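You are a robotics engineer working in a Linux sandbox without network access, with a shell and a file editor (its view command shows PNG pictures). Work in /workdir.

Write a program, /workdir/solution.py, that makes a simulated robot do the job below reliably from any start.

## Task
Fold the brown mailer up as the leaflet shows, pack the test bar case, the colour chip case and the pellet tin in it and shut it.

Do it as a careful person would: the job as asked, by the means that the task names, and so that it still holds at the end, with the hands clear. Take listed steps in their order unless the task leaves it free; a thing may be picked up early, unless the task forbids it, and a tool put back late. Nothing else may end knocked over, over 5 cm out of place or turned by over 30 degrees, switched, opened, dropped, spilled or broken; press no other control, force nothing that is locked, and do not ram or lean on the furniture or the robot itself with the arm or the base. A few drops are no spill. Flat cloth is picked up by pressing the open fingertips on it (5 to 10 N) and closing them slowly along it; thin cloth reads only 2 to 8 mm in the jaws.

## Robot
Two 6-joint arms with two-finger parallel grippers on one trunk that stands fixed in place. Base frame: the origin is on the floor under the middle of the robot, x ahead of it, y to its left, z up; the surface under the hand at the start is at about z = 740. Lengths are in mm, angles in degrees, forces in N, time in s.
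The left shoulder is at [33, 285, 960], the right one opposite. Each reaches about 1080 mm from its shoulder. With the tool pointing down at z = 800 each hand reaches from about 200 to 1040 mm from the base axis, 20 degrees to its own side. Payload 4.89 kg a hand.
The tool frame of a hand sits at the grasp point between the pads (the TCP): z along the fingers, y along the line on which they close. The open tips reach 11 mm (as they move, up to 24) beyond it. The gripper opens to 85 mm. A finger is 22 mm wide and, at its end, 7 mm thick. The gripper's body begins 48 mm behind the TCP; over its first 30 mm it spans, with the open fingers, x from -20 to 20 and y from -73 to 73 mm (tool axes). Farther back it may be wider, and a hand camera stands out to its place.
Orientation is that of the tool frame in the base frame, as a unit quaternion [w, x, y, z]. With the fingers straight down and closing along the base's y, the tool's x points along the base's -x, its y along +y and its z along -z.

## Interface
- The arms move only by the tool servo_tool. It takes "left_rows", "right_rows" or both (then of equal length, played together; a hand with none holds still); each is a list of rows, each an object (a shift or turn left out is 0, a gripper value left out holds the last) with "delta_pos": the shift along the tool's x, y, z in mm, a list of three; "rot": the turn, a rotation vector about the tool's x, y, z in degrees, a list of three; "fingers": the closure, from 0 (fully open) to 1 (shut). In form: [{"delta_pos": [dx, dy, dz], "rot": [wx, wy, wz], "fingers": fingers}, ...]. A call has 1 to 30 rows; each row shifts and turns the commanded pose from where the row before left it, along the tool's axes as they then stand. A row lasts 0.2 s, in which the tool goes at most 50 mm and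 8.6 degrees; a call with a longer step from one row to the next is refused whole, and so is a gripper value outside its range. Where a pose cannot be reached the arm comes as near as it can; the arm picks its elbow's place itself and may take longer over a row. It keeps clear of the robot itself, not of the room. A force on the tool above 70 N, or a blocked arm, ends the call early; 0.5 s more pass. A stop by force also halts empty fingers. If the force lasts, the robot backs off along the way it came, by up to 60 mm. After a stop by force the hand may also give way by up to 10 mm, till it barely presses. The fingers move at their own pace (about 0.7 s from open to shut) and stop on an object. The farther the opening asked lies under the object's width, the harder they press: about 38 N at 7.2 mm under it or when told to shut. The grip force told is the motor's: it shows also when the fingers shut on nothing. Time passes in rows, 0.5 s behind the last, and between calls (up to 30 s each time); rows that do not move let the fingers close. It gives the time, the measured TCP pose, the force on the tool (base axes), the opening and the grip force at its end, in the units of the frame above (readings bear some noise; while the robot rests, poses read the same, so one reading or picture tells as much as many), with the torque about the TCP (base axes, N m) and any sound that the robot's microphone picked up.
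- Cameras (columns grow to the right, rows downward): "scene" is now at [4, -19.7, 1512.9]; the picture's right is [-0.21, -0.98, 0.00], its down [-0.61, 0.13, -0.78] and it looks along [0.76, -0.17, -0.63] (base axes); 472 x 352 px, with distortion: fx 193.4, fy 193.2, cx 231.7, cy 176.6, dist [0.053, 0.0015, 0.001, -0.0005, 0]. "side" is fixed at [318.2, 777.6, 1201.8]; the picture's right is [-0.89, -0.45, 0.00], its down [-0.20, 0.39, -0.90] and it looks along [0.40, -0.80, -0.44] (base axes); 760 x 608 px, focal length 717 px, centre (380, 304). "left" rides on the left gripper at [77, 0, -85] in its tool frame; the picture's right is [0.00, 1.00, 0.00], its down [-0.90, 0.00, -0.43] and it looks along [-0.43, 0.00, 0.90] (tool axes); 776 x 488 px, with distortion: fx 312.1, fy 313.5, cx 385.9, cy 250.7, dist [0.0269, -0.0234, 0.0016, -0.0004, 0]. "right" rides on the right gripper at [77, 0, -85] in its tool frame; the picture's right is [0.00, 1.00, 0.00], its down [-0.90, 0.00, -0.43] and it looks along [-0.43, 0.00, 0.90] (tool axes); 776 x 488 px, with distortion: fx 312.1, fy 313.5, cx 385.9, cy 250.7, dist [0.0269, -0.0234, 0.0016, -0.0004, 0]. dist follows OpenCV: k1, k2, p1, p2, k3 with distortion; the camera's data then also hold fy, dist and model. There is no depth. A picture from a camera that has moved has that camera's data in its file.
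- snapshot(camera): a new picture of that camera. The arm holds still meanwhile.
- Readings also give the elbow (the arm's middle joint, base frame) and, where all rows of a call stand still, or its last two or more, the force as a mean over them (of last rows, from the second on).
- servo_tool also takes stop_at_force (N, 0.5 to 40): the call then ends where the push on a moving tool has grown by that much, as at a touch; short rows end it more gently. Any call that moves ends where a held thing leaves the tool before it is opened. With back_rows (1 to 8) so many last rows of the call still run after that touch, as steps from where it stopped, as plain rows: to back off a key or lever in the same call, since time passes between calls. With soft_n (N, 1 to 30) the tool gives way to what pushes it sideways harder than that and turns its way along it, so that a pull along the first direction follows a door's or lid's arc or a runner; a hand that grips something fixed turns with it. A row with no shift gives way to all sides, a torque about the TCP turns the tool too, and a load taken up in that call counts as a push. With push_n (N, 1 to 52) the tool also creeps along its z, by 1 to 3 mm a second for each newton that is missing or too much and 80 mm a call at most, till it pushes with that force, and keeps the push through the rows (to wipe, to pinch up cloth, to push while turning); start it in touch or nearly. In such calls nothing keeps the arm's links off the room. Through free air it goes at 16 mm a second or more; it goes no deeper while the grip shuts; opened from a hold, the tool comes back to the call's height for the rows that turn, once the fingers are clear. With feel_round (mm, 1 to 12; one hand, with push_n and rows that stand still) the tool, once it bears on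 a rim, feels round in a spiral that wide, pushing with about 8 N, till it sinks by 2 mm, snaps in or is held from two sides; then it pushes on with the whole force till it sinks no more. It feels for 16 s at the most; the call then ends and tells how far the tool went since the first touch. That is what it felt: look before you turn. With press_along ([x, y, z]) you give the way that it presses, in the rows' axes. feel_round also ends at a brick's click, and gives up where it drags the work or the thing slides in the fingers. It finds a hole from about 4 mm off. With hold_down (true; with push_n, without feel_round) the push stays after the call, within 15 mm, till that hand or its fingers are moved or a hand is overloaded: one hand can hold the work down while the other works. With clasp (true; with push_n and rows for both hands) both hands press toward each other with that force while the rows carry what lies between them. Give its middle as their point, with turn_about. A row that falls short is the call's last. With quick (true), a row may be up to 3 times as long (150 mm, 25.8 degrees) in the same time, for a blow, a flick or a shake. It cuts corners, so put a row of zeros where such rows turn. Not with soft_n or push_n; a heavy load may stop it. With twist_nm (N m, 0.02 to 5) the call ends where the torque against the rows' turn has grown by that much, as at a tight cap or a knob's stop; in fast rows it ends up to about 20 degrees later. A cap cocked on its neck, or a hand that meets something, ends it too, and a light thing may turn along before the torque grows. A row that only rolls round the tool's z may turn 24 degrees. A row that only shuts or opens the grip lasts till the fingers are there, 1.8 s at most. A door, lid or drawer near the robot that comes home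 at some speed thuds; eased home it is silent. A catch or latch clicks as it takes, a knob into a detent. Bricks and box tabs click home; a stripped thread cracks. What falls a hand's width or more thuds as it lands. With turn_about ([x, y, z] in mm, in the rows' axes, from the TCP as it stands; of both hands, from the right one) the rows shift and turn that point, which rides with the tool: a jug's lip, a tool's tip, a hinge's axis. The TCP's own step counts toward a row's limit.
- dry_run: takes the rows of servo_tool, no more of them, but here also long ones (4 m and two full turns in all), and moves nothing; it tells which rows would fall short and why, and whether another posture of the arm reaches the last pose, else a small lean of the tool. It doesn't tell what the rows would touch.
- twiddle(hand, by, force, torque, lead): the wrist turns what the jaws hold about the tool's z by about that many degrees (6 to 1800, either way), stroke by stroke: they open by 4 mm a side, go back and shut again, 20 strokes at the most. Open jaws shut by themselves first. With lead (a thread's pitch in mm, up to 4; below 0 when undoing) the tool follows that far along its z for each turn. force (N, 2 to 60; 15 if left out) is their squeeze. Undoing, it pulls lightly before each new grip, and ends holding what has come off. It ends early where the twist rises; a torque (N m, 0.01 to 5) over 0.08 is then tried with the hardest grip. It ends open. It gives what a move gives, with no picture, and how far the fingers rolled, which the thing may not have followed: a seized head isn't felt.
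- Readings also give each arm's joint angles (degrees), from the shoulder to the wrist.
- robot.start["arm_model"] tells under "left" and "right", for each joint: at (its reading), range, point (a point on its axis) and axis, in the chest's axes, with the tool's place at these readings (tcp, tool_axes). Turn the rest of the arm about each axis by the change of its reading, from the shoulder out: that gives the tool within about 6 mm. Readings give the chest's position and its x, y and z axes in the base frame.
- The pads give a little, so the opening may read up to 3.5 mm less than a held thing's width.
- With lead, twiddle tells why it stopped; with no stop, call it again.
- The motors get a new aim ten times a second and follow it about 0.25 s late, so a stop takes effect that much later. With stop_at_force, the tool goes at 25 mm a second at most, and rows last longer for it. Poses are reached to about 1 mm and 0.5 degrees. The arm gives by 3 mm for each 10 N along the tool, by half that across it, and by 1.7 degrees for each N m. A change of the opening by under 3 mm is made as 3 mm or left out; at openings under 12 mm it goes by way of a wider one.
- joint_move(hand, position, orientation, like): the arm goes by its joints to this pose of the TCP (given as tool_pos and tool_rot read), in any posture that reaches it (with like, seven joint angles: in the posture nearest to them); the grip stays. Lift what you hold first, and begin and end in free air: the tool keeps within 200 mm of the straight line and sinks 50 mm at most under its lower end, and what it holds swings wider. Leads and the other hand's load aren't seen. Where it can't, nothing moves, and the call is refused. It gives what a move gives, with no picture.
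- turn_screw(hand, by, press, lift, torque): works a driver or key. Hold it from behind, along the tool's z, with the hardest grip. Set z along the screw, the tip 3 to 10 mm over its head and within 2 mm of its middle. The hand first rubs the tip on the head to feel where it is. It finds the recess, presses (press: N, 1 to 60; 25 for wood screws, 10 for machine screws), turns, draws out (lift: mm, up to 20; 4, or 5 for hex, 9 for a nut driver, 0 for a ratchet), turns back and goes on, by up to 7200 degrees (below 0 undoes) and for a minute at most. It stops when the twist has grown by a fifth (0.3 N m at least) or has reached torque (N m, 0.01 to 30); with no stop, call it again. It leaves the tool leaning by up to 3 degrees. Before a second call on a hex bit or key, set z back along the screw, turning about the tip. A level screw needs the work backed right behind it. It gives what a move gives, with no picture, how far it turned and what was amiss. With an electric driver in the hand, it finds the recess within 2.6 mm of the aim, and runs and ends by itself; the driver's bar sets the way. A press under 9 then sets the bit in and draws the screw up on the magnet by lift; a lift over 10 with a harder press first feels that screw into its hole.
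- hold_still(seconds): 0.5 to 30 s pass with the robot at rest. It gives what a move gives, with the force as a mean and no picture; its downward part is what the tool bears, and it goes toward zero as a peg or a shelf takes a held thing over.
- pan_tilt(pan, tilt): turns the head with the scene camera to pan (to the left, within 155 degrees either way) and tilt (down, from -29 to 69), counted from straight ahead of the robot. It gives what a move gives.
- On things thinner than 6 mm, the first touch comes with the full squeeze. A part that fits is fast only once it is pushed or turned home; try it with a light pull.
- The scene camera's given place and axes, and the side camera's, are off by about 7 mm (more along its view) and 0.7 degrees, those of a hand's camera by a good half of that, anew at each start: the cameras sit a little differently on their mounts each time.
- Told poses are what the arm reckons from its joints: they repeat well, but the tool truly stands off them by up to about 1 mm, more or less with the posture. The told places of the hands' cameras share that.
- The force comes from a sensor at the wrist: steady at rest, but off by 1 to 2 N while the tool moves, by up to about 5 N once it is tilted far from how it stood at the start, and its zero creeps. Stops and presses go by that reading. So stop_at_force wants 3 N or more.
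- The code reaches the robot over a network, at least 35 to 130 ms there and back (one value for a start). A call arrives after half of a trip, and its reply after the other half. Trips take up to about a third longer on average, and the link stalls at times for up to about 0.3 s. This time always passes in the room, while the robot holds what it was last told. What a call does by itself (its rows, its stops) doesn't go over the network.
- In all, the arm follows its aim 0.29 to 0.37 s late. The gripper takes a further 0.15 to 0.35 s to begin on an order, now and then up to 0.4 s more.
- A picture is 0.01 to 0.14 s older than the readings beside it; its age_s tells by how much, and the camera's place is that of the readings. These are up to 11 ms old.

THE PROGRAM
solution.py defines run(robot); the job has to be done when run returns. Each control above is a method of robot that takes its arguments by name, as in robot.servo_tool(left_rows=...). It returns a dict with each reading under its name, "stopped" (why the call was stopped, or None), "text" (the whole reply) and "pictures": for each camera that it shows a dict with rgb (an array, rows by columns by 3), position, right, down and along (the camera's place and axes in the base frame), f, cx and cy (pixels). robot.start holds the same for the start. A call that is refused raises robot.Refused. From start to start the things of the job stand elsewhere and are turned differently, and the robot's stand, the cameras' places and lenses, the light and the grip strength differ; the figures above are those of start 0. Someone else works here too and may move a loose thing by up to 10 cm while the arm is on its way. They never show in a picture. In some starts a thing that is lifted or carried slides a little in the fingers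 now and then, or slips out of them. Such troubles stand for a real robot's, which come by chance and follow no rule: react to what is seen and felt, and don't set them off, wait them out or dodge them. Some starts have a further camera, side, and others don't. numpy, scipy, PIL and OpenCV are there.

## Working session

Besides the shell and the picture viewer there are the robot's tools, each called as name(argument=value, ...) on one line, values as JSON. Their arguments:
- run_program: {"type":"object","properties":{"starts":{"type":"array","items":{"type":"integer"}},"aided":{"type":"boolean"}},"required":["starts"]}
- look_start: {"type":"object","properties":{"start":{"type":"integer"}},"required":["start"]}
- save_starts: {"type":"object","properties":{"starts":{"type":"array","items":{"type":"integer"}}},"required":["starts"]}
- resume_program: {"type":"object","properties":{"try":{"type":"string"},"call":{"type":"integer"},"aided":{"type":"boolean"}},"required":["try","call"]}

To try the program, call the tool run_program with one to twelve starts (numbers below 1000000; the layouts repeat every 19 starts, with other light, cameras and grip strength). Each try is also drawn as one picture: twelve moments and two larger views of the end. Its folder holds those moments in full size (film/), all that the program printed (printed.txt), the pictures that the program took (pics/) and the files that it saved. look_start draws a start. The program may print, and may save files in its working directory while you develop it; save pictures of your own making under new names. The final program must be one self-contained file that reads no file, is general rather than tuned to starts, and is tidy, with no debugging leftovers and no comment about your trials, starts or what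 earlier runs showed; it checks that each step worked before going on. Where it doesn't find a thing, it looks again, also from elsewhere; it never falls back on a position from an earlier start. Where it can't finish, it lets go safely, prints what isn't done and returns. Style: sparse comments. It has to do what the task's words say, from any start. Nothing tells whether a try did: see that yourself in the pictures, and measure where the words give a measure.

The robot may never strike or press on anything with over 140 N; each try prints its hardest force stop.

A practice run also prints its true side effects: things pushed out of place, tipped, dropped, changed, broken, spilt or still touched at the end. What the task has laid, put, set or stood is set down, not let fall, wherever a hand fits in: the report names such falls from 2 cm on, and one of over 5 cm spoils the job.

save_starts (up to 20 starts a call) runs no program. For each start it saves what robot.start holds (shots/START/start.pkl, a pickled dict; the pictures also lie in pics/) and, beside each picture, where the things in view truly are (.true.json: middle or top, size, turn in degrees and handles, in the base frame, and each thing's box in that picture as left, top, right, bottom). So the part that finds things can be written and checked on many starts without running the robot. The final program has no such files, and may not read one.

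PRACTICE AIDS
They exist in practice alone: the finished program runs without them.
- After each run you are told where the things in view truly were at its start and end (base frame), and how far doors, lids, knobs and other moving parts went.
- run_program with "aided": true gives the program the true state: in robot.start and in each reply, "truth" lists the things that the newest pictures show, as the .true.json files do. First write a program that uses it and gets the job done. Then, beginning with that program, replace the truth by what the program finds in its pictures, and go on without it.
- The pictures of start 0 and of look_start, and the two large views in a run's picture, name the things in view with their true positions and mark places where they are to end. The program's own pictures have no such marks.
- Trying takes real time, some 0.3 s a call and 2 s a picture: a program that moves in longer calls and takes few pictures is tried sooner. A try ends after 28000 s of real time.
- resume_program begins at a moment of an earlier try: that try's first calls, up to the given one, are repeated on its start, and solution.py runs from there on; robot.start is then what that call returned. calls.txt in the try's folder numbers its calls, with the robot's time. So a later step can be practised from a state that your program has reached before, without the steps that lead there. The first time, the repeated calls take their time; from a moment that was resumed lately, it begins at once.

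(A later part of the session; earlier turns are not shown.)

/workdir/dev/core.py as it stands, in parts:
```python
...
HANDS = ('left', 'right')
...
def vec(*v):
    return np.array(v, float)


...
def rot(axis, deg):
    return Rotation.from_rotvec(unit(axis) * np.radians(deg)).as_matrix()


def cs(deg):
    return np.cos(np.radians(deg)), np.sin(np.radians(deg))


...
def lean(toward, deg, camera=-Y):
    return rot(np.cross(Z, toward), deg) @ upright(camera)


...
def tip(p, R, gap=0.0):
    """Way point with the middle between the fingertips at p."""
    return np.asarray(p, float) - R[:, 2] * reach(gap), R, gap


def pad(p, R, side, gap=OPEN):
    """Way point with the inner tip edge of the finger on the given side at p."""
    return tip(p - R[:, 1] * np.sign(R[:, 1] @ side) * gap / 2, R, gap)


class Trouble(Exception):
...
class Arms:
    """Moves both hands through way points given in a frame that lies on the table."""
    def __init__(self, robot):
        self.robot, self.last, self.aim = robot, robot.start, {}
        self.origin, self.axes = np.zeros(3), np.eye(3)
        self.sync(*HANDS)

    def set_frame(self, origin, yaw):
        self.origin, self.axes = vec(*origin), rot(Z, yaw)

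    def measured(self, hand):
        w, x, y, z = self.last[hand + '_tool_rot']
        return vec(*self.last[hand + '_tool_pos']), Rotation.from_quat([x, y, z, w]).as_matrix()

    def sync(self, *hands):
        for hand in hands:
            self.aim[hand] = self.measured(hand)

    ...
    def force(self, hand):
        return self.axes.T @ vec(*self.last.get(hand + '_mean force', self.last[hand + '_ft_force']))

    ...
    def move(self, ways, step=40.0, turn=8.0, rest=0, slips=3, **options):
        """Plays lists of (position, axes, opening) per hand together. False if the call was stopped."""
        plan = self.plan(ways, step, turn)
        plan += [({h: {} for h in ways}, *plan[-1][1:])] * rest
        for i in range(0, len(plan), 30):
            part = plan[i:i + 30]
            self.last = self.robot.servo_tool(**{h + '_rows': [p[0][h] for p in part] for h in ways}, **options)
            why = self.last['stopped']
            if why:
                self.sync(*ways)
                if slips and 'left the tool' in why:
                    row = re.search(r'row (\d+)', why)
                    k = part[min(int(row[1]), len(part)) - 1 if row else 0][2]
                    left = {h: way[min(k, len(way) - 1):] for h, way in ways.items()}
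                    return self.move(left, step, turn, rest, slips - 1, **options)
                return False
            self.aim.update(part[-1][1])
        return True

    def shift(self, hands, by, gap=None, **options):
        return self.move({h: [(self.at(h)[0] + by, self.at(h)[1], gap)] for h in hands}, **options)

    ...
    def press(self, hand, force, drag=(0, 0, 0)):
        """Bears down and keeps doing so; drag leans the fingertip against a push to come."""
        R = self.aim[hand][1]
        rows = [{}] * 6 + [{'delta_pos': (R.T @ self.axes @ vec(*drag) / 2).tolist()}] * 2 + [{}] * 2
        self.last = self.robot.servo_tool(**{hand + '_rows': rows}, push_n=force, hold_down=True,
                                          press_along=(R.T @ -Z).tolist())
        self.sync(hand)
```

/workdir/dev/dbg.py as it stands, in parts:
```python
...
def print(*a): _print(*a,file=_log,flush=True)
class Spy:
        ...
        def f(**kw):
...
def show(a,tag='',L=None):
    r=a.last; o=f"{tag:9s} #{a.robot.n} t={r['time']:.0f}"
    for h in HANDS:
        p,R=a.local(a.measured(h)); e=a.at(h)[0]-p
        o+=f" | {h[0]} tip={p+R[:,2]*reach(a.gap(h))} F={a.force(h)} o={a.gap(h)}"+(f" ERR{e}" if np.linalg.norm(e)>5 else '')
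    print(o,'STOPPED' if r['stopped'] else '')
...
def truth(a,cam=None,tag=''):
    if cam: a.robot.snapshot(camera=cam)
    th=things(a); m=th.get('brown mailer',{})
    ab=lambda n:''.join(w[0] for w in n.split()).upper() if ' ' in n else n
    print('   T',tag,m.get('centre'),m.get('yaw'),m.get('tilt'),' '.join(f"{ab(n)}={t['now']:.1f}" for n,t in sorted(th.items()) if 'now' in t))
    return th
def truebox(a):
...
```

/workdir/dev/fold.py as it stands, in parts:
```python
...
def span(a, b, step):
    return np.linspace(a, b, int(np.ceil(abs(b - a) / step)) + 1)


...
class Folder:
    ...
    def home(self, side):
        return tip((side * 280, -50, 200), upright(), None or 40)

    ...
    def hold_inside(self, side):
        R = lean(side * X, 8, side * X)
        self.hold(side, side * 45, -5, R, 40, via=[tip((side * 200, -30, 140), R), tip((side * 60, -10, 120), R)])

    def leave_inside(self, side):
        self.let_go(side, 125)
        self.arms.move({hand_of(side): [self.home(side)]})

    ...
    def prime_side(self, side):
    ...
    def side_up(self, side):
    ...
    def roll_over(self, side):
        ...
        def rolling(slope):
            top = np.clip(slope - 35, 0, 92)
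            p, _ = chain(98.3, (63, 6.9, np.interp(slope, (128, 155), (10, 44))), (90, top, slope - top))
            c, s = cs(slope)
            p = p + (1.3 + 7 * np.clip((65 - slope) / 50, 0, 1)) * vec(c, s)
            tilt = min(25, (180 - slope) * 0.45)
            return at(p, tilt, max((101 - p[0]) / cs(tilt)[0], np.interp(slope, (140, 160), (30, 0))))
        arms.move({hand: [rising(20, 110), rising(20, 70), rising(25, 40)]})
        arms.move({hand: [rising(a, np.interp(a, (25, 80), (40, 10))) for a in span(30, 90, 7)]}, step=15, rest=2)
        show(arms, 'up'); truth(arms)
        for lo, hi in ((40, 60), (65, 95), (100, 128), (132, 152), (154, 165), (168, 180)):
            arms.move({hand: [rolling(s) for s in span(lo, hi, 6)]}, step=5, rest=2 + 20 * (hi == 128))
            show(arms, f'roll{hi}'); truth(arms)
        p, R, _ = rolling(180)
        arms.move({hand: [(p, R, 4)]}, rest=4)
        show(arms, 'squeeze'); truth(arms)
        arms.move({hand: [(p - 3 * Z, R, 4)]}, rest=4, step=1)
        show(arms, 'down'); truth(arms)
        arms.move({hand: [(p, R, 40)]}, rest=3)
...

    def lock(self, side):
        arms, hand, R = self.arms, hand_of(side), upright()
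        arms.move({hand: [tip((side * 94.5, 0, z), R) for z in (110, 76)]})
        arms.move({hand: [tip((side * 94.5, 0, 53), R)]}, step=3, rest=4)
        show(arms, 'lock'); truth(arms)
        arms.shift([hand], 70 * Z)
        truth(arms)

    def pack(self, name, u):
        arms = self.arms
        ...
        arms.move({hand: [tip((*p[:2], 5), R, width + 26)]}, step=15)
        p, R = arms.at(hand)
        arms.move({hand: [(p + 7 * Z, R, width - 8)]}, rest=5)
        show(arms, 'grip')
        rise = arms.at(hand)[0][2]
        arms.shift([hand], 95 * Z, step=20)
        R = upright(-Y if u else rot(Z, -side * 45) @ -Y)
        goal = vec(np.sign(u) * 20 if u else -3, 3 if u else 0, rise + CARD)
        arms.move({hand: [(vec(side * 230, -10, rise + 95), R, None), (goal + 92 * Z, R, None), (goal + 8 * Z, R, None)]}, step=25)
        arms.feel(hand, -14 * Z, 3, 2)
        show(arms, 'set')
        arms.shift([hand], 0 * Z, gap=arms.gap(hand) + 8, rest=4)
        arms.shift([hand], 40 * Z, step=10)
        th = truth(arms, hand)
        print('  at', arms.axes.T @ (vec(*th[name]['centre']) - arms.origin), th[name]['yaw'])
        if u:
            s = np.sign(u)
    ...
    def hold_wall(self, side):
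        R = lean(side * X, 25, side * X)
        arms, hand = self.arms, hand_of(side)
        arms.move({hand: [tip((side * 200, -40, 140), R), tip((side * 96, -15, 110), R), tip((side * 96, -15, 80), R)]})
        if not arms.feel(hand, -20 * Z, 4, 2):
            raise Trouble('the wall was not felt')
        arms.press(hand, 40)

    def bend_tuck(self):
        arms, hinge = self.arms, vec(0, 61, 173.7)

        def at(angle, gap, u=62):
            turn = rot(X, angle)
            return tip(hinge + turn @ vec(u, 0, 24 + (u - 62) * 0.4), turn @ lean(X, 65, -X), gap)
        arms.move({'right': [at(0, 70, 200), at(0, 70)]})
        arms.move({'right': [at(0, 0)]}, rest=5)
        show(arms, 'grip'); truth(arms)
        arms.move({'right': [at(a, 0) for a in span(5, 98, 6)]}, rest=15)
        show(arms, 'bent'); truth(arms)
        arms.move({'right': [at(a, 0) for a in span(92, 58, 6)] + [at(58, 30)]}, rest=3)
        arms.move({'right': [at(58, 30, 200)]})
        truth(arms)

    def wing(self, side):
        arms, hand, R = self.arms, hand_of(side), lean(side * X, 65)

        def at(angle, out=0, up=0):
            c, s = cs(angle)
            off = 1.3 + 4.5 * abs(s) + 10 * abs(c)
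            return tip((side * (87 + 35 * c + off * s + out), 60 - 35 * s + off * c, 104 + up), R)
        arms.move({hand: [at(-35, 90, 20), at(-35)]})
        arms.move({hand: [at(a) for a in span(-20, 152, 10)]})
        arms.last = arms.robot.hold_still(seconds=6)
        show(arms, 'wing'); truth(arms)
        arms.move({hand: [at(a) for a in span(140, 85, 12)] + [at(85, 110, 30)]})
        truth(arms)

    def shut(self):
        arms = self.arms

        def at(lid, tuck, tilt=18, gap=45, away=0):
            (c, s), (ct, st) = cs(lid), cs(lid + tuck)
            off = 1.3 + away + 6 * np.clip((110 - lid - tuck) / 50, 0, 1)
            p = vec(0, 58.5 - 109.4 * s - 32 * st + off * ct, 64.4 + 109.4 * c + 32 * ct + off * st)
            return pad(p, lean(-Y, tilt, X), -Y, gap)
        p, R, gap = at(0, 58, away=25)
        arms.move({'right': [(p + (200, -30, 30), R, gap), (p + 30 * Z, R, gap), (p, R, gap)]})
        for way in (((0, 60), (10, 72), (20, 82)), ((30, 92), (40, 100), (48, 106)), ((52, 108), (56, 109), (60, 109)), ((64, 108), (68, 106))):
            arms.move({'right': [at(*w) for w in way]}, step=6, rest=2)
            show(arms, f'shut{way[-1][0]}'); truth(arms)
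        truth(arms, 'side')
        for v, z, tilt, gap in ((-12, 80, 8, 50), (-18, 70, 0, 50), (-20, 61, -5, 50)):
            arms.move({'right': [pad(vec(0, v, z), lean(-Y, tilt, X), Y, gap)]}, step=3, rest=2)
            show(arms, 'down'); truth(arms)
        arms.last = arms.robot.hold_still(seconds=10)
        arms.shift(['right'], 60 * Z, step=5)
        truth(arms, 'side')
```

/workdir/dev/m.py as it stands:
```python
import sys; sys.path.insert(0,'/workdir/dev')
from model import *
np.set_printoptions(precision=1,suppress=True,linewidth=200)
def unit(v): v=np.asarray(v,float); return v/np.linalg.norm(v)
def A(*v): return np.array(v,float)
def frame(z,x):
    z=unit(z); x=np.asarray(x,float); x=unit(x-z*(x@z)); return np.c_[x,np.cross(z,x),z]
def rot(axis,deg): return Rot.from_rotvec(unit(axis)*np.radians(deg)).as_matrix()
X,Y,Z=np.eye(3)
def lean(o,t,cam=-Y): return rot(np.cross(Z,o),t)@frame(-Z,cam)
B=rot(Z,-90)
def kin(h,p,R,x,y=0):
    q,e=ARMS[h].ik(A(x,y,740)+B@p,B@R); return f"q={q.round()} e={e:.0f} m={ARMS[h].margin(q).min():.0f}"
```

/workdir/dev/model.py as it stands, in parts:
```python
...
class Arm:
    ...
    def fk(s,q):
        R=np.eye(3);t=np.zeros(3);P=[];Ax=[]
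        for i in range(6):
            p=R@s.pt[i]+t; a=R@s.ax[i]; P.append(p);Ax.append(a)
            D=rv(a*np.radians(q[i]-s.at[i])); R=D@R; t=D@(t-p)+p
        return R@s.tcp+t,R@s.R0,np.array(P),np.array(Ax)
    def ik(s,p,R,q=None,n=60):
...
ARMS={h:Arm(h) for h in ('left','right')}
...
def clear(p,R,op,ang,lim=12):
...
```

```bash
cd /workdir
python3 - <<'E'
s=open('dev/core.py').read()
s=s.replace("""        self.origin, self.axes = np.zeros(3), np.eye(3)
        self.sync(*HANDS)
""","""        self.origin, self.axes = np.zeros(3), np.eye(3)
        self.clicks = 0
        self.sync(*HANDS)

    def call(self, tool, **arguments):
        self.last = getattr(self.robot, tool)(**arguments)
        self.clicks += str(self.last.get('heard')).count('click')
        return self.last

    def wait(self, seconds):
        self.call('hold_still', seconds=seconds)
""")
s=s.replace("self.last = self.robot.servo_tool(**{h + '_rows'","self.call('servo_tool', **{h + '_rows'")
s=s.replace("""        self.last = self.robot.servo_tool(**{hand + '_rows': rows}, push_n=force, hold_down=True,
                                          press_along=(R.T @ -Z).tolist())""","""        self.call('servo_tool', **{hand + '_rows': rows}, push_n=force, hold_down=True,
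                  press_along=(R.T @ -Z).tolist())""")
open('dev/core.py','w').write(s)
import re
s=open('dev/fold.py').read()
s=re.sub(r"arms.last = arms.robot.hold_still\(seconds=(\d+)\)",r"arms.wait(\1)",s)
a=s.index("        for lo, hi in ((40, 60), (65, 95)"); b=s.index("    def lock(")
s=s[:a]+'''        arms.move({hand: [rolling(s) for s in span(40, 150, 6)]}, step=5, rest=2)
        show(arms, 'roll150'); truth(arms)
        for way in ([(73, 22, 9), (77, 23, 6)], [(81, 24.5, 4), (85, 26, 2)], [(88, 27, 1), (90, 28, 0)]):
            arms.move({hand: [at(w[:2], w[2], 101 - w[0]) for w in way]}, step=1.5, rest=2)
            show(arms, 'in'); truth(arms)
        p, R, _ = at((90.1, 28), 0, 11)
        arms.move({hand: [(p, R, 7)]}, rest=4)
        show(arms, 'squeeze'); truth(arms)
        arms.move({hand: [(p - 8 * Z, R, 7)]}, rest=4, step=2)
        show(arms, 'down'); truth(arms)
        arms.move({hand: [(p - 8 * Z, R, 34)]}, rest=3)
        arms.shift([hand], 85 * Z)
        truth(arms)

'''+s[b:]
s=s.replace("np.interp(slope, (128, 155), (10, 44))","np.interp(slope, (118, 150), (10, 46))")
s=s.replace("""        arms.shift([hand], 70 * Z)
        truth(arms)
""","""        arms.shift([hand], 70 * Z)
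        truth(arms)
        if arms.clicks < 2: raise Trouble('no clicks')
""")
a=s.index("    def bend_tuck"); b=s.index("    def wing(")
s=s[:a]+'''    def bend_tuck(self):
        arms = self.arms

        def at(roll, gap=17, u=62):
            R = lean(X, 72, -X) @ rot(Z, -roll)
            across, along = R[:, 1] * np.sign(R[:, 1] @ vec(0, *cs(roll))), -R[:, 0]
            edge = vec(u, 59.5 - 9 * max(0, -cs(roll)[0]), 162 + (u - 62) * 0.32)
            return tip(edge - 11 * along + across * (gap / 2 if gap < 20 else 0), R, gap)
        arms.move({'right': [at(0, 70, 220), at(0, 70)]})
        arms.move({'right': [at(0, 40), at(10), at(20)]}, step=3, rest=3)
        show(arms, 'fork'); truth(arms)
        for lo, hi in ((25, 55), (60, 80), (85, 98)):
            arms.move({'right': [at(a) for a in span(lo, hi, 6)]}, rest=2)
            show(arms, 'bent'); truth(arms)
        arms.wait(5)
        arms.move({'right': [at(a) for a in span(92, 60, 8)] + [at(60, 40)]}, rest=3)
        arms.move({'right': [at(60, 40, 220)]})
        truth(arms)

'''+s[b:]
s=s.replace("arms.move({hand: [(vec(side * 230, -10, rise + 95), R, None), (goal + 92 * Z, R, None), (goal + 8 * Z, R, None)]}, step=25)","assert arms.move({hand: [(vec(side * 230, -10, rise + 95), R, None), (goal + 92 * Z, R, None), (goal + 8 * Z, R, None)]}, step=25, slips=0)")
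open('dev/fold.py','w').write(s)
E
cat > dev/e11.py <<'E'

def relook(a,cam='side'):
    a.robot.snapshot(camera=cam); truth(a); truebox(a); print('CALL',a.robot.n)
def run(robot):
    a=Arms(Spy(robot)); truebox(a); f=Folder(a)
    a.move({'right':[f.home(1)]})
    f.hold_inside(1); f.prime_side(-1); f.side_up(-1); f.roll_over(-1); f.lock(-1); a.move({'left':[f.home(-1)]}); f.leave_inside(1); relook(a,'scene')
    for n,u in (('test bar case',-1),('colour chip case',1),('pellet tin',0)):
        f.pack(n,u); relook(a,'scene')
    f.hold_wall(-1); f.bend_tuck(); f.wing(1); a.move({'right':[f.home(1)]}); f.leave_inside(-1); relook(a)
    f.hold_wall(1); f.wing(-1); a.move({'left':[f.home(-1)]}); f.leave_inside(1); relook(a)
E
./B dbg fold e11; python3 - <<'E'
import sys; sys.path.insert(0,'/workdir/dev')
exec(open('/workdir/dev/m.py').read())
from core import lean,tip,vec,cs,rot
BOX=dict(B=88,F=88,RFE=90,RBE=90,LFE=90,LBE=90,RO=90,LO=90,RT=88,LT=88,RI=92,LI=92)
def at(roll, gap=17, u=62):
    R = lean(X, 72, -X) @ rot(Z, -roll)
    across, along = R[:, 1] * np.sign(R[:, 1] @ vec(0, *cs(roll))), -R[:, 0]
    edge = vec(u, 59.5 - 9 * max(0, -cs(roll)[0]), 162 + (u - 62) * 0.32)
    return tip(edge - 11 * along + across * (gap / 2 if gap < 20 else 0), R, gap)
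for r,t in ((0,0),(30,0),(60,45),(80,75),(98,100)):
    w=at(r); q,e=ARMS['right'].ik(A(600,0,740)+B@w[0],B@w[1]); print(r,w[1][:,0].round(2),clear(*w,dict(BOX,tuck=t),lim=5),q.round(),ARMS['right'].fk(q)[2][3:,2]-740)
E
```

```text
0 [-0.3  0.   0.9] {'lid:p': 1.3, 'tuck:p': 1.7, 'RW:p': 3.0} [ -2.  36. 104. 132.  18.  82.] [268.  268.  223.9]
30 [-0.3 -0.5  0.8] {'lid:p': 1.3, 'tuck:p': -1.3, 'tuck:f': 1.7, 'RW:p': 3.0, 'RW:f': 3.0} [ -2.  35. 105. 132.  18.  52.] [270.4 270.4 226.5]
60 [-0.1 -0.9  0.5] {'lid:p': 1.3, 'tuck:p': -1.3, 'RW:p': 2.8, 'RW:f': -0.4} [ -2.  34. 106. 133.  18.  22.] [269.8 269.8 225.7]
80 [-0.1 -1.   0.2] {'lid:p': 1.3, 'tuck:p': -0.2, 'RW:p': 2.1, 'RW:f': -0.7} [ -3.  34. 107. 133.  18.   2.] [267.9 267.9 223.3]
98 [ 0.  -1.  -0.1] {'lid:p': 1.4, 'lid:f': 3.9, 'tuck:p': 3.1, 'RW:p': 1.7, 'RW:f': -1.2} [ -3.  34. 108. 133.  18. -17.] [265.3 265.3 220.1]
```

resume_program(try="026_start3", call=128, aided=true)

```text
start 3: the program ran to its end; ended at 650 s after 111 calls; force stops 0; side effects: none; picture: runs/028_start3/film.png
truly, at the start (base frame, mm): brown mailer middle [554.0, -22.0, 741.0], turned -89.0 degrees; test bar case middle [461.0, 320.0, 749.0], turned 12.0 degrees; brown mailer inside top [558.0, -22.0, 743.0], turned -89.0 degrees; colour chip case middle [763.0, 309.0, 748.0], turned -124.0 degrees; pellet tin middle [725.0, -374.0, 749.0], turned 35.0 degrees; brown mailer right inner wall middle [557.0, -221.0, 741.0], turned to 0.0 degrees (shut 90.0, open 0.0); brown mailer right wall top middle [557.0, -187.0, 741.0], turned to 0.0 degrees (shut 90.0, open 0.0); brown mailer right back ear middle [643.0, -140.0, 741.0], turned to 0.0 degrees (shut 90.0, open 0.0); brown mailer right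 outer wall middle [556.0, -152.0, 741.0], turned to -0.0 degrees (shut 90.0, open 0.0); brown mailer right lid wing middle [731.0, -129.0, 741.0], turned to 0.0 degrees (shut 90.0, open 0.0); brown mailer right front ear middle [470.0, -143.0, 741.0], turned to -0.0 degrees (shut 90.0, open 0.0); brown mailer left inner wall middle [551.0, 177.0, 741.0], turned to 0.0 degrees (shut 90.0, open 0.0); brown mailer back wall middle [642.0, -20.0, 741.0], turned to -0.0 degrees (shut 90.0, open 0.0); brown mailer left wall top middle [552.0, 143.0, 741.0], turned to 0.0 degrees (shut 90.0, open 0.0); brown mailer lid middle [729.0, -19.0, 741.0], turned to -0.0 degrees (shut 90.0, open 0.0); brown mailer front wall middle [467.0, -23.0, 741.0], turned to 0.0 degrees (shut 90.0, open 0.0)
truly, at the end (base frame, mm): brown mailer middle [565.0, -24.0, 741.0], turned -88.0 degrees; test bar case middle [566.0, 36.0, 752.0], turned 4.0 degrees; brown mailer inside top [569.0, -24.0, 743.0], turned -88.0 degrees; colour chip case middle [568.0, -81.0, 751.0], turned -177.0 degrees; pellet tin middle [563.0, -20.0, 752.0], turned -9.0 degrees; brown mailer left lid wing middle [597.0, 65.0, 861.0], turned to 88.9 degrees (shut 90.0, open 0.0); brown mailer right lid wing middle [604.0, -110.0, 861.0], turned to 88.6 degrees (shut 90.0, open 0.0); brown mailer left wall top middle [562.0, 71.0, 804.0], turned to 92.5 degrees (shut 90.0, open 0.0); brown mailer right wall top middle [569.0, -119.0, 805.0], turned to 86.0 degrees (shut 90.0, open 0.0); brown mailer left front ear middle [530.0, 70.0, 772.0], turned to 89.5 degrees (shut 90.0, open 0.0); brown mailer right front ear middle [537.0, -120.0, 772.0], turned to 89.5 degrees (shut 90.0, open 0.0); brown mailer left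 outer wall middle [561.0, 74.0, 773.0], turned to 89.6 degrees (shut 90.0, open 0.0); brown mailer right outer wall middle [569.0, -123.0, 773.0], turned to 89.6 degrees (shut 90.0, open 0.0); brown mailer left inner wall middle [562.0, 67.0, 773.0], turned to 86.9 degrees (shut 90.0, open 0.0); brown mailer right inner wall middle [569.0, -116.0, 774.0], turned to 93.3 degrees (shut 90.0, open 0.0); brown mailer left back ear middle [593.0, 72.0, 772.0], turned to 89.5 degrees (shut 90.0, open 0.0)
truly, parts that move: brown mailer right inner wall turns from 90 (shut) to 0 (open) degrees: 0 at the start, 0 to 93.4 on the way, 93.3 at the end; brown mailer right wall top turns from 90 (shut) to 0 (open) degrees: 0 at the start, 0 to 86.1 on the way, 86 at the end; brown mailer right back ear turns from 90 (shut) to 0 (open) degrees: 0 at the start, 0 to 90 on the way, 89.5 at the end; brown mailer right outer wall turns from 90 (shut) to 0 (open) degrees: -0 at the start, -0 to 90.4 on the way, 89.6 at the end; brown mailer right lid wing turns from 90 (shut) to 0 (open) degrees: 0 at the start, -10 to 153.1 on the way, 88.6 at the end; brown mailer right front ear turns from 90 (shut) to 0 (open) degrees: -0 at the start, -0 to 90 on the way, 89.5 at the end; brown mailer left inner wall turns from 90 (shut) to 0 (open) degrees: 0 at the start, 0 to 107.1 on the way, 86.9 at the end; brown mailer back wall turns from 90 (shut) to 0 (open) degrees: -0 at the start, -0 to 89.5 on the way, 89.5 at the end
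```

```bash
cd /workdir && ./LL | sed -E 's/ [LR][FB]E=(8[5-9]|90)\.[0-9]//g; s/ R(IW|WT|OW)=[0-9.]+//g; s/ [FB]W=88\.[0-9]//g; s/\| . tip=\[ ?-?2(79|80|81)\.[^|]*o=(39|40)\.[0-9]//' | grep -v KEY | tail -n +14
```

```text
   T  [563.0, -24.0, 741.0] -88.0 0 LIW=20.0 LWT=1.4
up        #19 t=435 | l tip=[-109.4   -0.2   80.5] F=[-1.9  2.1 -1.4] o=19.9 | r tip=[45.1 -3.   4.2] F=[ 2.7 -5.4 38. ] 
   T  [563.0, -24.0, 741.0] -88.0 0 LIW=22.0 LOW=87.3 LWT=2.7
roll150   #20 t=441 | l tip=[-84.1   0.3  21.6] F=[0.1 1.3 1.3] o=33.6 | r tip=[44.8 -2.8  4.2] F=[ 2.7 -4.9 38. ] 
   T  [563.0, -24.0, 741.0] -88.0 0 LIW=50.7 LOW=88.8 LWT=98.1
in        #21 t=443 | l tip=[-88.9   0.1  21.4] F=[ 3.2  1.5 -0.7] o=23.9 | r tip=[44.7 -2.6  4.2] F=[ 2.4 -4.8 38. ] 
   T  [563.0, -24.0, 741.0] -88.0 0 LIW=62.8 LOW=89.1 LWT=98.2
in        #22 t=446 | l tip=[-92.   -0.   24.6] F=[ 4.8  2.4 -4.5] o=16.8 | r tip=[44.4 -2.5  4.2] F=[ 1.5 -4.7 38. ] 
   T  [563.0, -24.0, 741.0] -88.0 0 LIW=90.4 LOW=89.1 LWT=78.7
  !! STOP 23 stopped in row 5 (left hand): the held thing left the tool; the commanded pose is now the measured one
in        #24 t=450 | l tip=[-96.    0.1  27.7] F=[-0.3  1.3 -0.9] o=11.1 | r tip=[44.3 -2.5  4.4] F=[ 0.6 -6.  40.2] 
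   T  [563.0, -23.0, 741.0] -88.0 0 FW=87.9 LIW=101.0 LOW=89.7 LWT=78.2
squeeze   #25 t=452 | l tip=[-95.8  -0.4  28.1] F=[-2.1 -0.3  0.8] o=9.7 | r tip=[44.4 -2.4  4.4] F=[ 0.6 -5.7 40. ] 
   T  [563.0, -23.0, 741.0] -88.0 0 FW=87.9 LIW=100.3 LOW=89.8 LWT=80.0
  SOUND 26 click, click
down      #26 t=454 | l tip=[-95.7   0.5  24.4] F=[-2.3 -1.3 10.6] o=9.7 | r tip=[44.4 -2.4  4.4] F=[ 0.6 -5.3 39.7] 
   T  [563.0, -23.0, 741.0] -88.0 0 FW=89.1 LIW=100.1 LOW=89.9 LWT=80.3
   T  [563.0, -23.0, 741.0] -88.0 0 BW=89.2 FW=89.2 LIW=98.9 LOW=89.6 LWT=80.3
lock      #30 t=463 | l tip=[-93.3  -0.2  64.6] F=[-1.1 -6.4 28.3] ERR[ -1.    0.2 -11.6] | r tip=[44.4 -2.2  4.4] F=[ 0.4 -3.7 38.7] 
   T  [563.0, -23.0, 741.0] -88.0 0 LIW=86.5 LOW=90.4 LWT=93.9
   T  [563.0, -23.0, 741.0] -88.0 0 BW=89.3 FW=89.3 LIW=86.6 LOW=89.6 LWT=92.8
let go    #33 t=468  | r tip=[ 45.9  -5.2 112.4] F=[ 0.2 -1.   0.6] ERR[-1.2  0.3 16.9] 
   T  [563.0, -24.0, 741.0] -88.0 0 LIW=86.6 LOW=89.6 LWT=92.8
   frame [563. -24. 740.] -88.0
CALL 35
grip      #38 t=478 | l tip=[-348.1  -87.9    5.1] F=[-0.5  1.3 -1.1] o=44.1  
set       #41 t=486 | l tip=[-19.7   3.    7.6] F=[-0.5  1.5  0.4] o=44.1  STOPPED
   T  [563.0, -24.0, 741.0] -88.0 0 BW=89.3 FW=89.3 LIW=86.6 LOW=89.6 LWT=92.8
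  at [-19.9   2.8  12. ] 3.0
pushed    #46 t=495 | l tip=[-24.2   2.5   8.2] F=[ 0.   1.5 -0.8]  
   T  [563.0, -24.0, 741.0] -88.0 0 BW=89.3 FW=89.4 LIW=86.6 LOW=89.6 LWT=92.8
  at [-59.    2.4  12. ] 4.0
   T  [563.0, -24.0, 741.0] -88.0 0 LIW=86.6 LOW=89.6 LWT=92.8
   frame [563. -24. 740.] -88.0
CALL 51
grip      #54 t=507 | l tip=[-325.1  213.4    5.3] F=[-0.4  1.   0.9] o=50.0  
set       #57 t=516 | l tip=[19.6  3.2  8.6] F=[-0.9  1.1  0. ] o=50.0  STOPPED
   T  [563.0, -24.0, 741.0] -88.0 0 BW=89.3 FW=89.4 LIW=86.6 LWT=92.8
  at [19.1  2.2 11. ] -178.0
pushed    #62 t=525 | l tip=[17.   2.6  7.9] F=[-0.8  1.5 -0.7]  
   T  [563.0, -24.0, 741.0] -88.0 0 BW=89.3 FW=89.4 LIW=86.6 LWT=92.8
  at [54.1  1.8 11. ] -179.0
   T  [563.0, -24.0, 741.0] -88.0 0 LIW=86.6 LOW=89.6 LWT=92.8
   frame [563. -24. 740.] -88.0
CALL 67
grip      #70 t=536  | r tip=[355.9 148.1   4.4] F=[ 0.9 -0.8 -0.3] o=50.8 
set       #73 t=546  | r tip=[-3.3 -0.5  7. ] F=[-0.2 -0.6  0.4] o=50.8 STOPPED
   T  [563.0, -24.0, 741.0] -88.0 0 BW=89.3 FW=89.4 LIW=86.6 LOW=89.6 LWT=92.8
  at [-5.1 -1.8 12. ] -9.0
   T  [563.0, -24.0, 741.0] -88.0 0 BW=89.3 FW=89.4 LIW=86.6 LOW=89.6 LWT=92.8
  at [-5.1 -1.8 12. ] -9.0
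   T  [563.0, -24.0, 741.0] -88.0 0 LIW=86.6 LOW=89.6 LWT=92.8
   frame [563. -24. 740.] -88.0
CALL 80
fork      #85 t=571 | l tip=[-95.9 -13.   65.3] F=[-2.9 -3.9 39.5] | r tip=[ 57.5  64.1 173.2] F=[-4.2 -2.4  3.2] o=16.8 
   T  [564.0, -24.0, 741.0] -88.0 0 FW=89.4 LIW=86.6 LOW=90.4 LWT=92.8 lid=-1.5
bent      #86 t=573 | l tip=[-96.  -12.7  65.2] F=[-3.1 -2.9 38.9] | r tip=[ 57.5  54.6 174.4] F=[-4.7 -5.6  7.6] o=20.4 
   T  [564.0, -24.0, 741.0] -88.0 0 FW=89.4 LIW=86.6 LOW=90.4 LWT=92.8 lid=2.5 TF=29.5
bent      #87 t=575 | l tip=[-96.  -12.6  65.2] F=[-3.  -2.7 38.9] | r tip=[ 58.3  50.1 171.6] F=[-4.6 -4.1  7.1] o=18.9 
   T  [564.0, -24.0, 741.0] -88.0 0 FW=89.4 LIW=86.6 LOW=90.4 LWT=92.8 lid=2.1 TF=69.8
bent      #88 t=577 | l tip=[-96.  -12.5  65.2] F=[-2.8 -2.4 38.9] | r tip=[ 59.6  46.  168.1] F=[-5.3 -4.5  7.5] o=18.1 
   T  [564.0, -24.0, 741.0] -87.0 0 FW=89.4 LIW=86.6 LOW=90.4 LWT=92.8 lid=2.4 RLW=-10.0 TF=89.8
  !! STOP 90 stopped in row 3 (right hand): the held thing left the tool; the commanded pose is now the measured one
   T  [565.0, -24.0, 741.0] -87.0 0 BW=89.1 FW=89.5 LIW=86.6 LOW=90.4 LWT=92.8 RLW=-1.3 TF=51.7
wing      #95 t=602 | l tip=[-96.5 -11.6  64.8] F=[-3.5 -1.3 38.8] | r tip=[ 62.5  32.2 103.3] F=[-2.6 -2.6  3.5] 
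   T  [564.0, -25.0, 742.0] -88.0 0 LIW=86.6 LLW=-1.3 LOW=90.4 LWT=92.8 RLW=151.1
   T  [564.0, -25.0, 742.0] -88.0 0 BW=89.3 FW=89.5 LIW=86.6 LLW=-1.3 LOW=90.4 LWT=92.8 lid=-1.4 RLW=88.6
let go    #98 t=611 | l tip=[-94.4 -13.7 173.2] F=[-1.3  1.7 -1.7] ERR[-2.1  0.2 16.9]  
   T  [564.0, -25.0, 741.0] -88.0 0 LIW=86.6 LLW=-1.2 LOW=89.6 LWT=92.7 RLW=88.6
   frame [564. -25. 740.] -88.0
CALL 100
wing      #106 t=639 | l tip=[-62.3  32.7 103.1] F=[-2.8  1.4 -2.4] | r tip=[ 95.7 -14.4  66.1] F=[ 0.7 -6.1 38.1] 
   T  [565.0, -24.0, 742.0] -88.0 0 LIW=86.9 LLW=151.3 LOW=89.6 LWT=92.5 lid=-2.0 RLW=88.6
   T  [565.0, -24.0, 741.0] -88.0 0 BW=89.5 FW=89.5 LLW=88.9 LWT=92.5 lid=-1.4 RLW=88.6
let go    #109 t=647  | r tip=[ 94.3 -15.7 176.2] F=[-1.2 -1.7  1.5] ERR[ 1.5 -0.3 15.1] 
   T  [565.0, -24.0, 741.0] -88.0 0 LIW=86.9 LLW=88.9 LOW=89.6 LWT=92.5 RLW=88.6
   frame [565. -24. 740.] -88.0
CALL 111
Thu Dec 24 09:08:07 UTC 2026
```

```bash
cd /workdir && sed -i 's/58.5 - 109.4 \* s/57 - 109.4 * s/; s/p, R, gap = at(0, 58, away=25)/p, R, gap = at(0, 52, away=25)/; s/(((0, 60), (10, 72), (20, 82)), ((30, 92), (40, 100), (48, 106))/(((0, 55), (10, 70), (20, 82)), ((30, 92), (38, 99)), ((43, 103), (48, 106))/' dev/fold.py && cat > dev/e12.py <<'E'

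def relook(a,cam='side'):
    a.robot.snapshot(camera=cam); truth(a); truebox(a); print('CALL',a.robot.n)
def run(robot):
    a=Arms(Spy(robot)); truebox(a); f=Folder(a)
    f.hold_wall(-1); f.shut(); a.move({'right':[f.home(1)]}); f.leave_inside(-1); relook(a); a.wait(30); relook(a)
E
./B dbg fold e12; tail -1 runs/028_start3/calls.txt
cat > LS <<'E'
#!/bin/bash
/workdir/LL | sed -E 's/ [LR][FB]E=(8[5-9]|90)\.[0-9]//g; s/ [LR](IW|WT|OW)=(8[5-9]|9[0-5])\.[0-9]//g; s/ [FB]W=8[89]\.[0-9]//g; s/\| . tip=\[ ?-?2(79|80|81)\.[^|]*o=(39|40)\.[0-9]//' | grep -v KEY
E
chmod +x LS
```

```text
239 649.9 s snapshot
```

resume_program(try="028_start3", call=239, aided=true)

```text
start 3: the program ran to its end; ended at 739 s after 22 calls; force stops 0; side effects: none; picture: runs/029_start3/film.png
truly, at the start (base frame, mm): brown mailer middle [554.0, -22.0, 741.0], turned -89.0 degrees; test bar case middle [461.0, 320.0, 749.0], turned 12.0 degrees; brown mailer inside top [558.0, -22.0, 743.0], turned -89.0 degrees; colour chip case middle [763.0, 309.0, 748.0], turned -124.0 degrees; pellet tin middle [725.0, -374.0, 749.0], turned 35.0 degrees; brown mailer right inner wall middle [557.0, -221.0, 741.0], turned to 0.0 degrees (shut 90.0, open 0.0); brown mailer right wall top middle [557.0, -187.0, 741.0], turned to 0.0 degrees (shut 90.0, open 0.0); brown mailer right back ear middle [643.0, -140.0, 741.0], turned to 0.0 degrees (shut 90.0, open 0.0); brown mailer right outer wall middle [556.0, -152.0, 741.0], turned to -0.0 degrees (shut 90.0, open 0.0); brown mailer right lid wing middle [731.0, -129.0, 741.0], turned to 0.0 degrees (shut 90.0, open 0.0); brown mailer right front ear middle [470.0, -143.0, 741.0], turned to -0.0 degrees (shut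 90.0, open 0.0); brown mailer left inner wall middle [551.0, 177.0, 741.0], turned to 0.0 degrees (shut 90.0, open 0.0); brown mailer back wall middle [642.0, -20.0, 741.0], turned to -0.0 degrees (shut 90.0, open 0.0); brown mailer left wall top middle [552.0, 143.0, 741.0], turned to 0.0 degrees (shut 90.0, open 0.0); brown mailer lid middle [729.0, -19.0, 741.0], turned to -0.0 degrees (shut 90.0, open 0.0); brown mailer front wall middle [467.0, -23.0, 741.0], turned to 0.0 degrees (shut 90.0, open 0.0)
truly, at the end (base frame, mm): brown mailer middle [550.0, -30.0, 741.0], turned -96.0 degrees; test bar case middle [561.0, 30.0, 752.0], turned -4.0 degrees; brown mailer inside top [554.0, -30.0, 743.0], turned -96.0 degrees; colour chip case middle [549.0, -86.0, 751.0], turned 175.0 degrees; brown mailer right wall top middle [540.0, -124.0, 805.0], turned to 85.9 degrees (shut 90.0, open 0.0); brown mailer right lid wing middle [536.0, -116.0, 809.0], turned to 88.5 degrees (shut 90.0, open 0.0); brown mailer left wall top middle [561.0, 65.0, 804.0], turned to 91.9 degrees (shut 90.0, open 0.0); brown mailer left lid wing middle [556.0, 58.0, 809.0], turned to 88.9 degrees (shut 90.0, open 0.0); brown mailer right outer wall middle [539.0, -128.0, 773.0], turned to 89.6 degrees (shut 90.0, open 0.0); brown mailer right inner wall middle [540.0, -120.0, 774.0], turned to 93.4 degrees (shut 90.0, open 0.0); brown mailer right back ear middle [571.0, -128.0, 771.0], turned to 89.5 degrees (shut 90.0, open 0.0); brown mailer right front ear middle [508.0, -121.0, 772.0], turned to 89.5 degrees (shut 90.0, open 0.0); brown mailer left front ear middle [529.0, 68.0, 772.0], turned to 89.5 degrees (shut 90.0, open 0.0); brown mailer left outer wall middle [561.0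, 68.0, 773.0], turned to 89.6 degrees (shut 90.0, open 0.0); brown mailer left inner wall middle [560.0, 61.0, 773.0], turned to 87.4 degrees (shut 90.0, open 0.0); brown mailer left back ear middle [592.0, 61.0, 771.0], turned to 89.5 degrees (shut 90.0, open 0.0)
truly, parts that move: brown mailer right inner wall turns from 90 (shut) to 0 (open) degrees: 0 at the start, 0 to 93.4 on the way, 93.4 at the end; brown mailer right wall top turns from 90 (shut) to 0 (open) degrees: 0 at the start, 0 to 86.1 on the way, 85.9 at the end; brown mailer right back ear turns from 90 (shut) to 0 (open) degrees: 0 at the start, 0 to 90 on the way, 89.5 at the end; brown mailer right outer wall turns from 90 (shut) to 0 (open) degrees: -0 at the start, -0 to 90.4 on the way, 89.6 at the end; brown mailer right lid wing turns from 90 (shut) to 0 (open) degrees: 0 at the start, -10 to 153.1 on the way, 88.5 at the end; brown mailer right front ear turns from 90 (shut) to 0 (open) degrees: -0 at the start, -0 to 90 on the way, 89.5 at the end; brown mailer left inner wall turns from 90 (shut) to 0 (open) degrees: 0 at the start, 0 to 107.1 on the way, 87.4 at the end; brown mailer back wall turns from 90 (shut) to 0 (open) degrees: -0 at the start, -0 to 91.2 on the way, 90.7 at the end
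```

```bash
cd /workdir && ./LS
```

```text
/workdir/runs/029_start3
   frame [565. -24. 740.] -88.0
shut20    #5 t=670 | l tip=[-96.4 -14.7  64.6] F=[-2.4 -3.9 39. ] | r tip=[ -0.6   8.3 170.1] F=[ 1.6 -0.5  3.5] o=45.1 
   T  [566.0, -24.0, 741.0] -88.0 0 BW=91.2 LLW=88.9 lid=19.5 RLW=88.6 TF=79.3
shut38    #6 t=672 | l tip=[-96.5 -14.5  64.6] F=[-2.4 -3.3 38.7] | r tip=[ -0.4 -12.8 136.9] F=[ 0.9 -2.9  4.5] o=46.4 
   T  [566.0, -24.0, 741.0] -88.0 0 LLW=91.5 lid=34.3 RLW=88.6 TF=98.8
shut48    #7 t=674 | l tip=[-96.5 -14.3  64.6] F=[-2.4 -2.9 38.5] | r tip=[ -0.5 -19.6 117.1] F=[ 0.9 -3.5  3.8] o=45.1 
   T  [566.0, -24.0, 741.0] -88.0 0 LLW=92.2 lid=48.7 RLW=88.6 TF=102.3
shut60    #8 t=677 | l tip=[-96.6 -14.1  64.5] F=[-2.6 -2.4 38.2] | r tip=[ -0.4 -25.6  95.2] F=[ 0.1 -3.6  3.8] o=45.1 
   T  [566.0, -24.0, 741.0] -88.0 0 LLW=92.7 lid=59.8 RLW=88.6 TF=103.4
shut68    #9 t=679 | l tip=[-96.6 -14.   64.5] F=[-3.1 -0.5 38. ] | r tip=[ -0.4 -26.8  92.3] F=[ 1.9 -0.9 25.4] o=48.7 ERR[  0.4  -0.5 -10.9] 
   T  [566.0, -24.0, 741.0] -88.0 0 LLW=92.6 lid=60.5 RLW=88.5 TF=100.9
   T  [566.0, -24.0, 741.0] -88.0 0 LLW=92.6 lid=60.5 RLW=88.5 TF=100.9
down      #11 t=681 | l tip=[-96.9 -14.   64.4] F=[-4.  -0.2 38. ] | r tip=[ -0.6 -30.5  93.6] F=[ 3.8  7.8 33.1] o=54.0 ERR[  0.5  -5.2 -16.1] 
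   T  [566.0, -24.0, 741.0] -88.0 0 FW=84.7 LLW=92.3 lid=61.0 RLW=88.5 TF=96.9
down      #12 t=683 | l tip=[-96.9 -14.   64.4] F=[-4.1  0.1 37.6] | r tip=[ -0.3 -32.3  96.2] F=[ 5.7 11.8 50.8] o=55.2 ERR[  0.2  -9.  -25.1] 
   T  [566.0, -24.0, 741.0] -88.0 0 FW=84.5 LLW=92.3 lid=60.8 RLW=88.5 TF=96.8
down      #13 t=685 | l tip=[-96.8 -14.9  63.7] F=[-2.9 -4.2 37.9] | r tip=[  0.  -40.9  77.9] F=[ 5.8 16.6 32.9] o=72.5 ERR[-0.1 -3.5 -9.3] 
   T  [550.0, -29.0, 741.0] -96.0 0 BW=91.2 LLW=89.1 lid=59.2 RLW=88.5 TF=102.1
   T  [550.0, -29.0, 741.0] -96.0 0 LLW=89.0 lid=63.6 RLW=88.5 TF=104.8
let go    #18 t=704 | l tip=[-94.4 -14.8 171.1] F=[-1.3  1.9 -1.9] ERR[-2.1 -0.5 18.5]  
   T  [550.0, -30.0, 741.0] -96.0 0 LLW=88.9 RLW=88.5
   frame [550. -30. 740.] -96.0
CALL 20
   T  [550.0, -30.0, 741.0] -96.0 0 LLW=88.9 RLW=88.5
   frame [550. -30. 740.] -96.0
CALL 22
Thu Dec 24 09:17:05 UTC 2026
```

```bash
cd /workdir && python3 - <<'E'
s=open('dev/fold.py').read()
a=s.index("    def shut(")
s=s[:a]+'''    def shut(self):
        arms = self.arms

        def at(lid, tuck, away=0):
            (c, s), (ct, st) = cs(lid), cs(lid + tuck)
            off = 1.3 + away + 6 * np.clip((110 - lid - tuck) / 50, 0, 1)
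            p = vec(0, 57 - 109.4 * s - 39 * st + off * ct, 64.4 + 109.4 * c + 39 * ct + off * st)
            return pad(p, lean(-Y, 25, X), -Y, 50)
        p, R, gap = at(0, 52, away=25)
        arms.move({'right': [(p + (200, -30, 30), R, gap), (p + 30 * Z, R, gap), (p, R, gap)]})
        for way in (((0, 55), (10, 70), (20, 84)), ((30, 96), (38, 105)), ((44, 112), (50, 116), (55, 118)), ((60, 118), (64, 116))):
            arms.move({'right': [at(*w) for w in way]}, step=6, rest=2)
            show(arms, f'shut{way[-1][0]}'); truth(arms)
        for v, z, tilt in ((-3, 84, 14), (-8, 76, 5), (-12, 68, 0), (-15, 59, -4)):
            arms.move({'right': [pad(vec(0, v, z), lean(-Y, tilt, X), Y, 50)]}, step=3, turn=4, rest=2)
            show(arms, 'down'); truth(arms)
            if arms.force('right')[2] > 20: raise Trouble('jam')
        arms.wait(12)
        arms.shift(['right'], 60 * Z, step=5)
        truth(arms)
        truth(arms, 'side')
'''
open('dev/fold.py','w').write(s)
E
./B dbg fold e12
```

```text
(no output)
```

resume_program(try="028_start3", call=239, aided=true)

```text
start 3: the program crashed; ended at 686 s after 13 calls; force stops 0; side effects: parcel lid is still touched; parcel left side is still touched; parcel left roll is still touched; picture: runs/030_start3/film.png
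truly, at the start (base frame, mm): brown mailer middle [554.0, -22.0, 741.0], turned -89.0 degrees; test bar case middle [461.0, 320.0, 749.0], turned 12.0 degrees; brown mailer inside top [558.0, -22.0, 743.0], turned -89.0 degrees; colour chip case middle [763.0, 309.0, 748.0], turned -124.0 degrees; pellet tin middle [725.0, -374.0, 749.0], turned 35.0 degrees; brown mailer right inner wall middle [557.0, -221.0, 741.0], turned to 0.0 degrees (shut 90.0, open 0.0); brown mailer right wall top middle [557.0, -187.0, 741.0], turned to 0.0 degrees (shut 90.0, open 0.0); brown mailer right back ear middle [643.0, -140.0, 741.0], turned to 0.0 degrees (shut 90.0, open 0.0); brown mailer right outer wall middle [556.0, -152.0, 741.0], turned to -0.0 degrees (shut 90.0, open 0.0); brown mailer right lid wing middle [731.0, -129.0, 741.0], turned to 0.0 degrees (shut 90.0, open 0.0); brown mailer right front ear middle [470.0, -143.0, 741.0], turned to -0.0 degrees (shut 90.0, open 0.0); brown mailer left inner wall middle [551.0, 177.0, 741.0], turned to 0.0 degrees (shut 90.0, open 0.0); brown mailer back wall middle [642.0, -20.0, 741.0], turned to -0.0 degrees (shut 90.0, open 0.0); brown mailer left wall top middle [552.0, 143.0, 741.0], turned to 0.0 degrees (shut 90.0, open 0.0); brown mailer lid middle [729.0, -19.0, 741.0], turned to -0.0 degrees (shut 90.0, open 0.0); brown mailer front wall middle [467.0, -23.0, 741.0], turned to 0.0 degrees (shut 90.0, open 0.0)
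truly, at the end (base frame, mm): brown mailer middle [566.0, -24.0, 741.0], turned -88.0 degrees; test bar case middle [567.0, 35.0, 752.0], turned 4.0 degrees; brown mailer inside top [570.0, -24.0, 743.0], turned -88.0 degrees; colour chip case middle [569.0, -81.0, 751.0], turned -177.0 degrees; pellet tin middle [564.0, -20.0, 752.0], turned -9.0 degrees; brown mailer left wall top middle [563.0, 70.0, 804.0], turned to 92.5 degrees (shut 90.0, open 0.0); brown mailer lid middle [567.0, -24.0, 814.0], turned to 78.7 degrees (shut 90.0, open 0.0); brown mailer left lid wing middle [560.0, 60.0, 791.0], turned to 97.1 degrees (shut 90.0, open 0.0); brown mailer tuck flap middle [513.0, -26.0, 795.0], turned to 99.1 degrees (shut 90.0, open 0.0); brown mailer left outer wall middle [563.0, 74.0, 773.0], turned to 90.4 degrees (shut 90.0, open 0.0); brown mailer front wall middle [509.0, -26.0, 773.0], turned to 89.5 degrees (shut 90.0, open 0.0); brown mailer right lid wing middle [566.0, -112.0, 791.0], turned to 88.8 degrees (shut 90.0, open 0.0); brown mailer right wall top middle [569.0, -120.0, 805.0], turned to 86.0 degrees (shut 90.0, open 0.0); brown mailer back wall middle [622.0, -23.0, 773.0], turned to 91.2 degrees (shut 90.0, open 0.0); brown mailer right front ear middle [538.0, -121.0, 772.0], turned to 89.5 degrees (shut 90.0, open 0.0); brown mailer right inner wall middle [569.0, -116.0, 774.0], turned to 93.3 degrees (shut 90.0, open 0.0)
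truly, parts that move: brown mailer right inner wall turns from 90 (shut) to 0 (open) degrees: 0 at the start, 0 to 93.3 on the way, 93.3 at the end; brown mailer right wall top turns from 90 (shut) to 0 (open) degrees: 0 at the start, 0 to 86 on the way, 86 at the end; brown mailer right back ear turns from 90 (shut) to 0 (open) degrees: 0 at the start, 0 to 89.5 on the way, 89.5 at the end; brown mailer right outer wall turns from 90 (shut) to 0 (open) degrees: -0 at the start, -0 to 89.6 on the way, 89.6 at the end; brown mailer right lid wing turns from 90 (shut) to 0 (open) degrees: 0 at the start, 0 to 88.8 on the way, 88.8 at the end; brown mailer right front ear turns from 90 (shut) to 0 (open) degrees: -0 at the start, -0 to 89.5 on the way, 89.5 at the end; brown mailer left inner wall turns from 90 (shut) to 0 (open) degrees: 0 at the start, 0 to 86.9 on the way, 86.9 at the end; brown mailer back wall turns from 90 (shut) to 0 (open) degrees: -0 at the start, -0 to 91.2 on the way, 91.2 at the end
Traceback (most recent call last):
  File "solution.py", line 555, in run
    f.hold_wall(-1); f.shut(); a.move({'right':[f.home(1)]}); f.leave_inside(-1); relook(a); a.wait(30); relook(a)
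                     ~~~~~~^^
  File "solution.py", line 545, in shut
    if arms.force('right')[2] > 20: raise Trouble('jam')
                                    ^^^^^^^^^^^^^^^^^^^^
<run_path>.Trouble: jam
```

```bash
cd /workdir && ./LS; ls runs/030_start3/pics
```

```text
/workdir/runs/030_start3
   frame [565. -24. 740.] -88.0
shut20    #5 t=670 | l tip=[-96.4 -14.7  64.6] F=[-2.4 -3.9 38.9] | r tip=[ -0.3   3.1 170.4] F=[ 0.8 -0.8  2.9] o=50.8 
   T  [566.0, -24.0, 741.0] -88.0 0 BW=91.2 LLW=88.9 lid=18.9 RLW=88.6 TF=81.6
shut38    #6 t=673 | l tip=[-96.5 -14.4  64.6] F=[-2.5 -3.3 38.6] | r tip=[ -0.7 -13.  132.7] F=[ 0.1 -2.3  4.7] o=52.1 
   T  [566.0, -24.0, 741.0] -88.0 0 BW=91.2 LLW=89.2 lid=31.4 RLW=88.6 TF=103.6
shut55    #7 t=675 | l tip=[-96.7 -14.2  64.5] F=[-2.9 -2.7 38.3] | r tip=[ -0.1 -16.5  99.6] F=[-0.2 -3.7  3.4] o=50.4 
   T  [566.0, -24.0, 741.0] -88.0 0 BW=91.2 LLW=91.9 lid=47.9 RLW=88.6 TF=116.2
shut64    #8 t=677 | l tip=[-96.7 -14.1  64.5] F=[-3.1 -2.2 37.9] | r tip=[ -0.5 -19.9  86.3] F=[ 1.4 -3.5  5.8] o=51.7 
   T  [566.0, -24.0, 741.0] -88.0 0 BW=91.2 LLW=92.5 lid=58.3 RLW=88.6 TF=114.6
  !! STOP 9 stopped in row 5 (right hand): the held thing left the tool; the commanded pose is now the measured one
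down      #10 t=680 | l tip=[-96.7 -13.8  64.4] F=[-3.5 -2.  37.9] | r tip=[ -0.1 -26.3  79.3] F=[-1.9  1.3  3.5] o=50.4 
   T  [566.0, -24.0, 741.0] -88.0 0 BW=91.2 LLW=93.3 lid=70.0 RLW=88.6 TF=103.4
down      #11 t=682 | l tip=[-96.7 -13.8  64.4] F=[-3.7 -1.9 37.8] | r tip=[  0.6 -32.1  75.6] F=[-0.1  2.4  3.6] o=50.4 
   T  [566.0, -24.0, 741.0] -88.0 0 BW=91.2 LLW=96.4 lid=77.8 RLW=88.8 TF=99.7
down      #12 t=684 | l tip=[-96.8 -13.7  64.4] F=[-3.7 -0.7 38.5] | r tip=[  0.2 -33.3  76.6] F=[ 3.4  3.8 18. ] o=51.7 ERR[-0.3 -3.2 -8.2] 
   T  [566.0, -24.0, 741.0] -88.0 0 BW=91.2 LLW=96.9 lid=78.5 RLW=88.8 TF=99.2
down      #13 t=686 | l tip=[-96.9 -13.8  64.3] F=[-3.8 -0.7 38.3] | r tip=[  0.2 -31.3  76.6] F=[ 5.5 10.8 30.8] o=54.0 ERR[ -0.2  -7.6 -15.1] 
   T  [566.0, -24.0, 741.0] -88.0 0 BW=91.2 LLW=97.1 lid=78.7 RLW=88.8 TF=99.1
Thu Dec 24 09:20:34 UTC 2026
291_side.json
291_side.png
```

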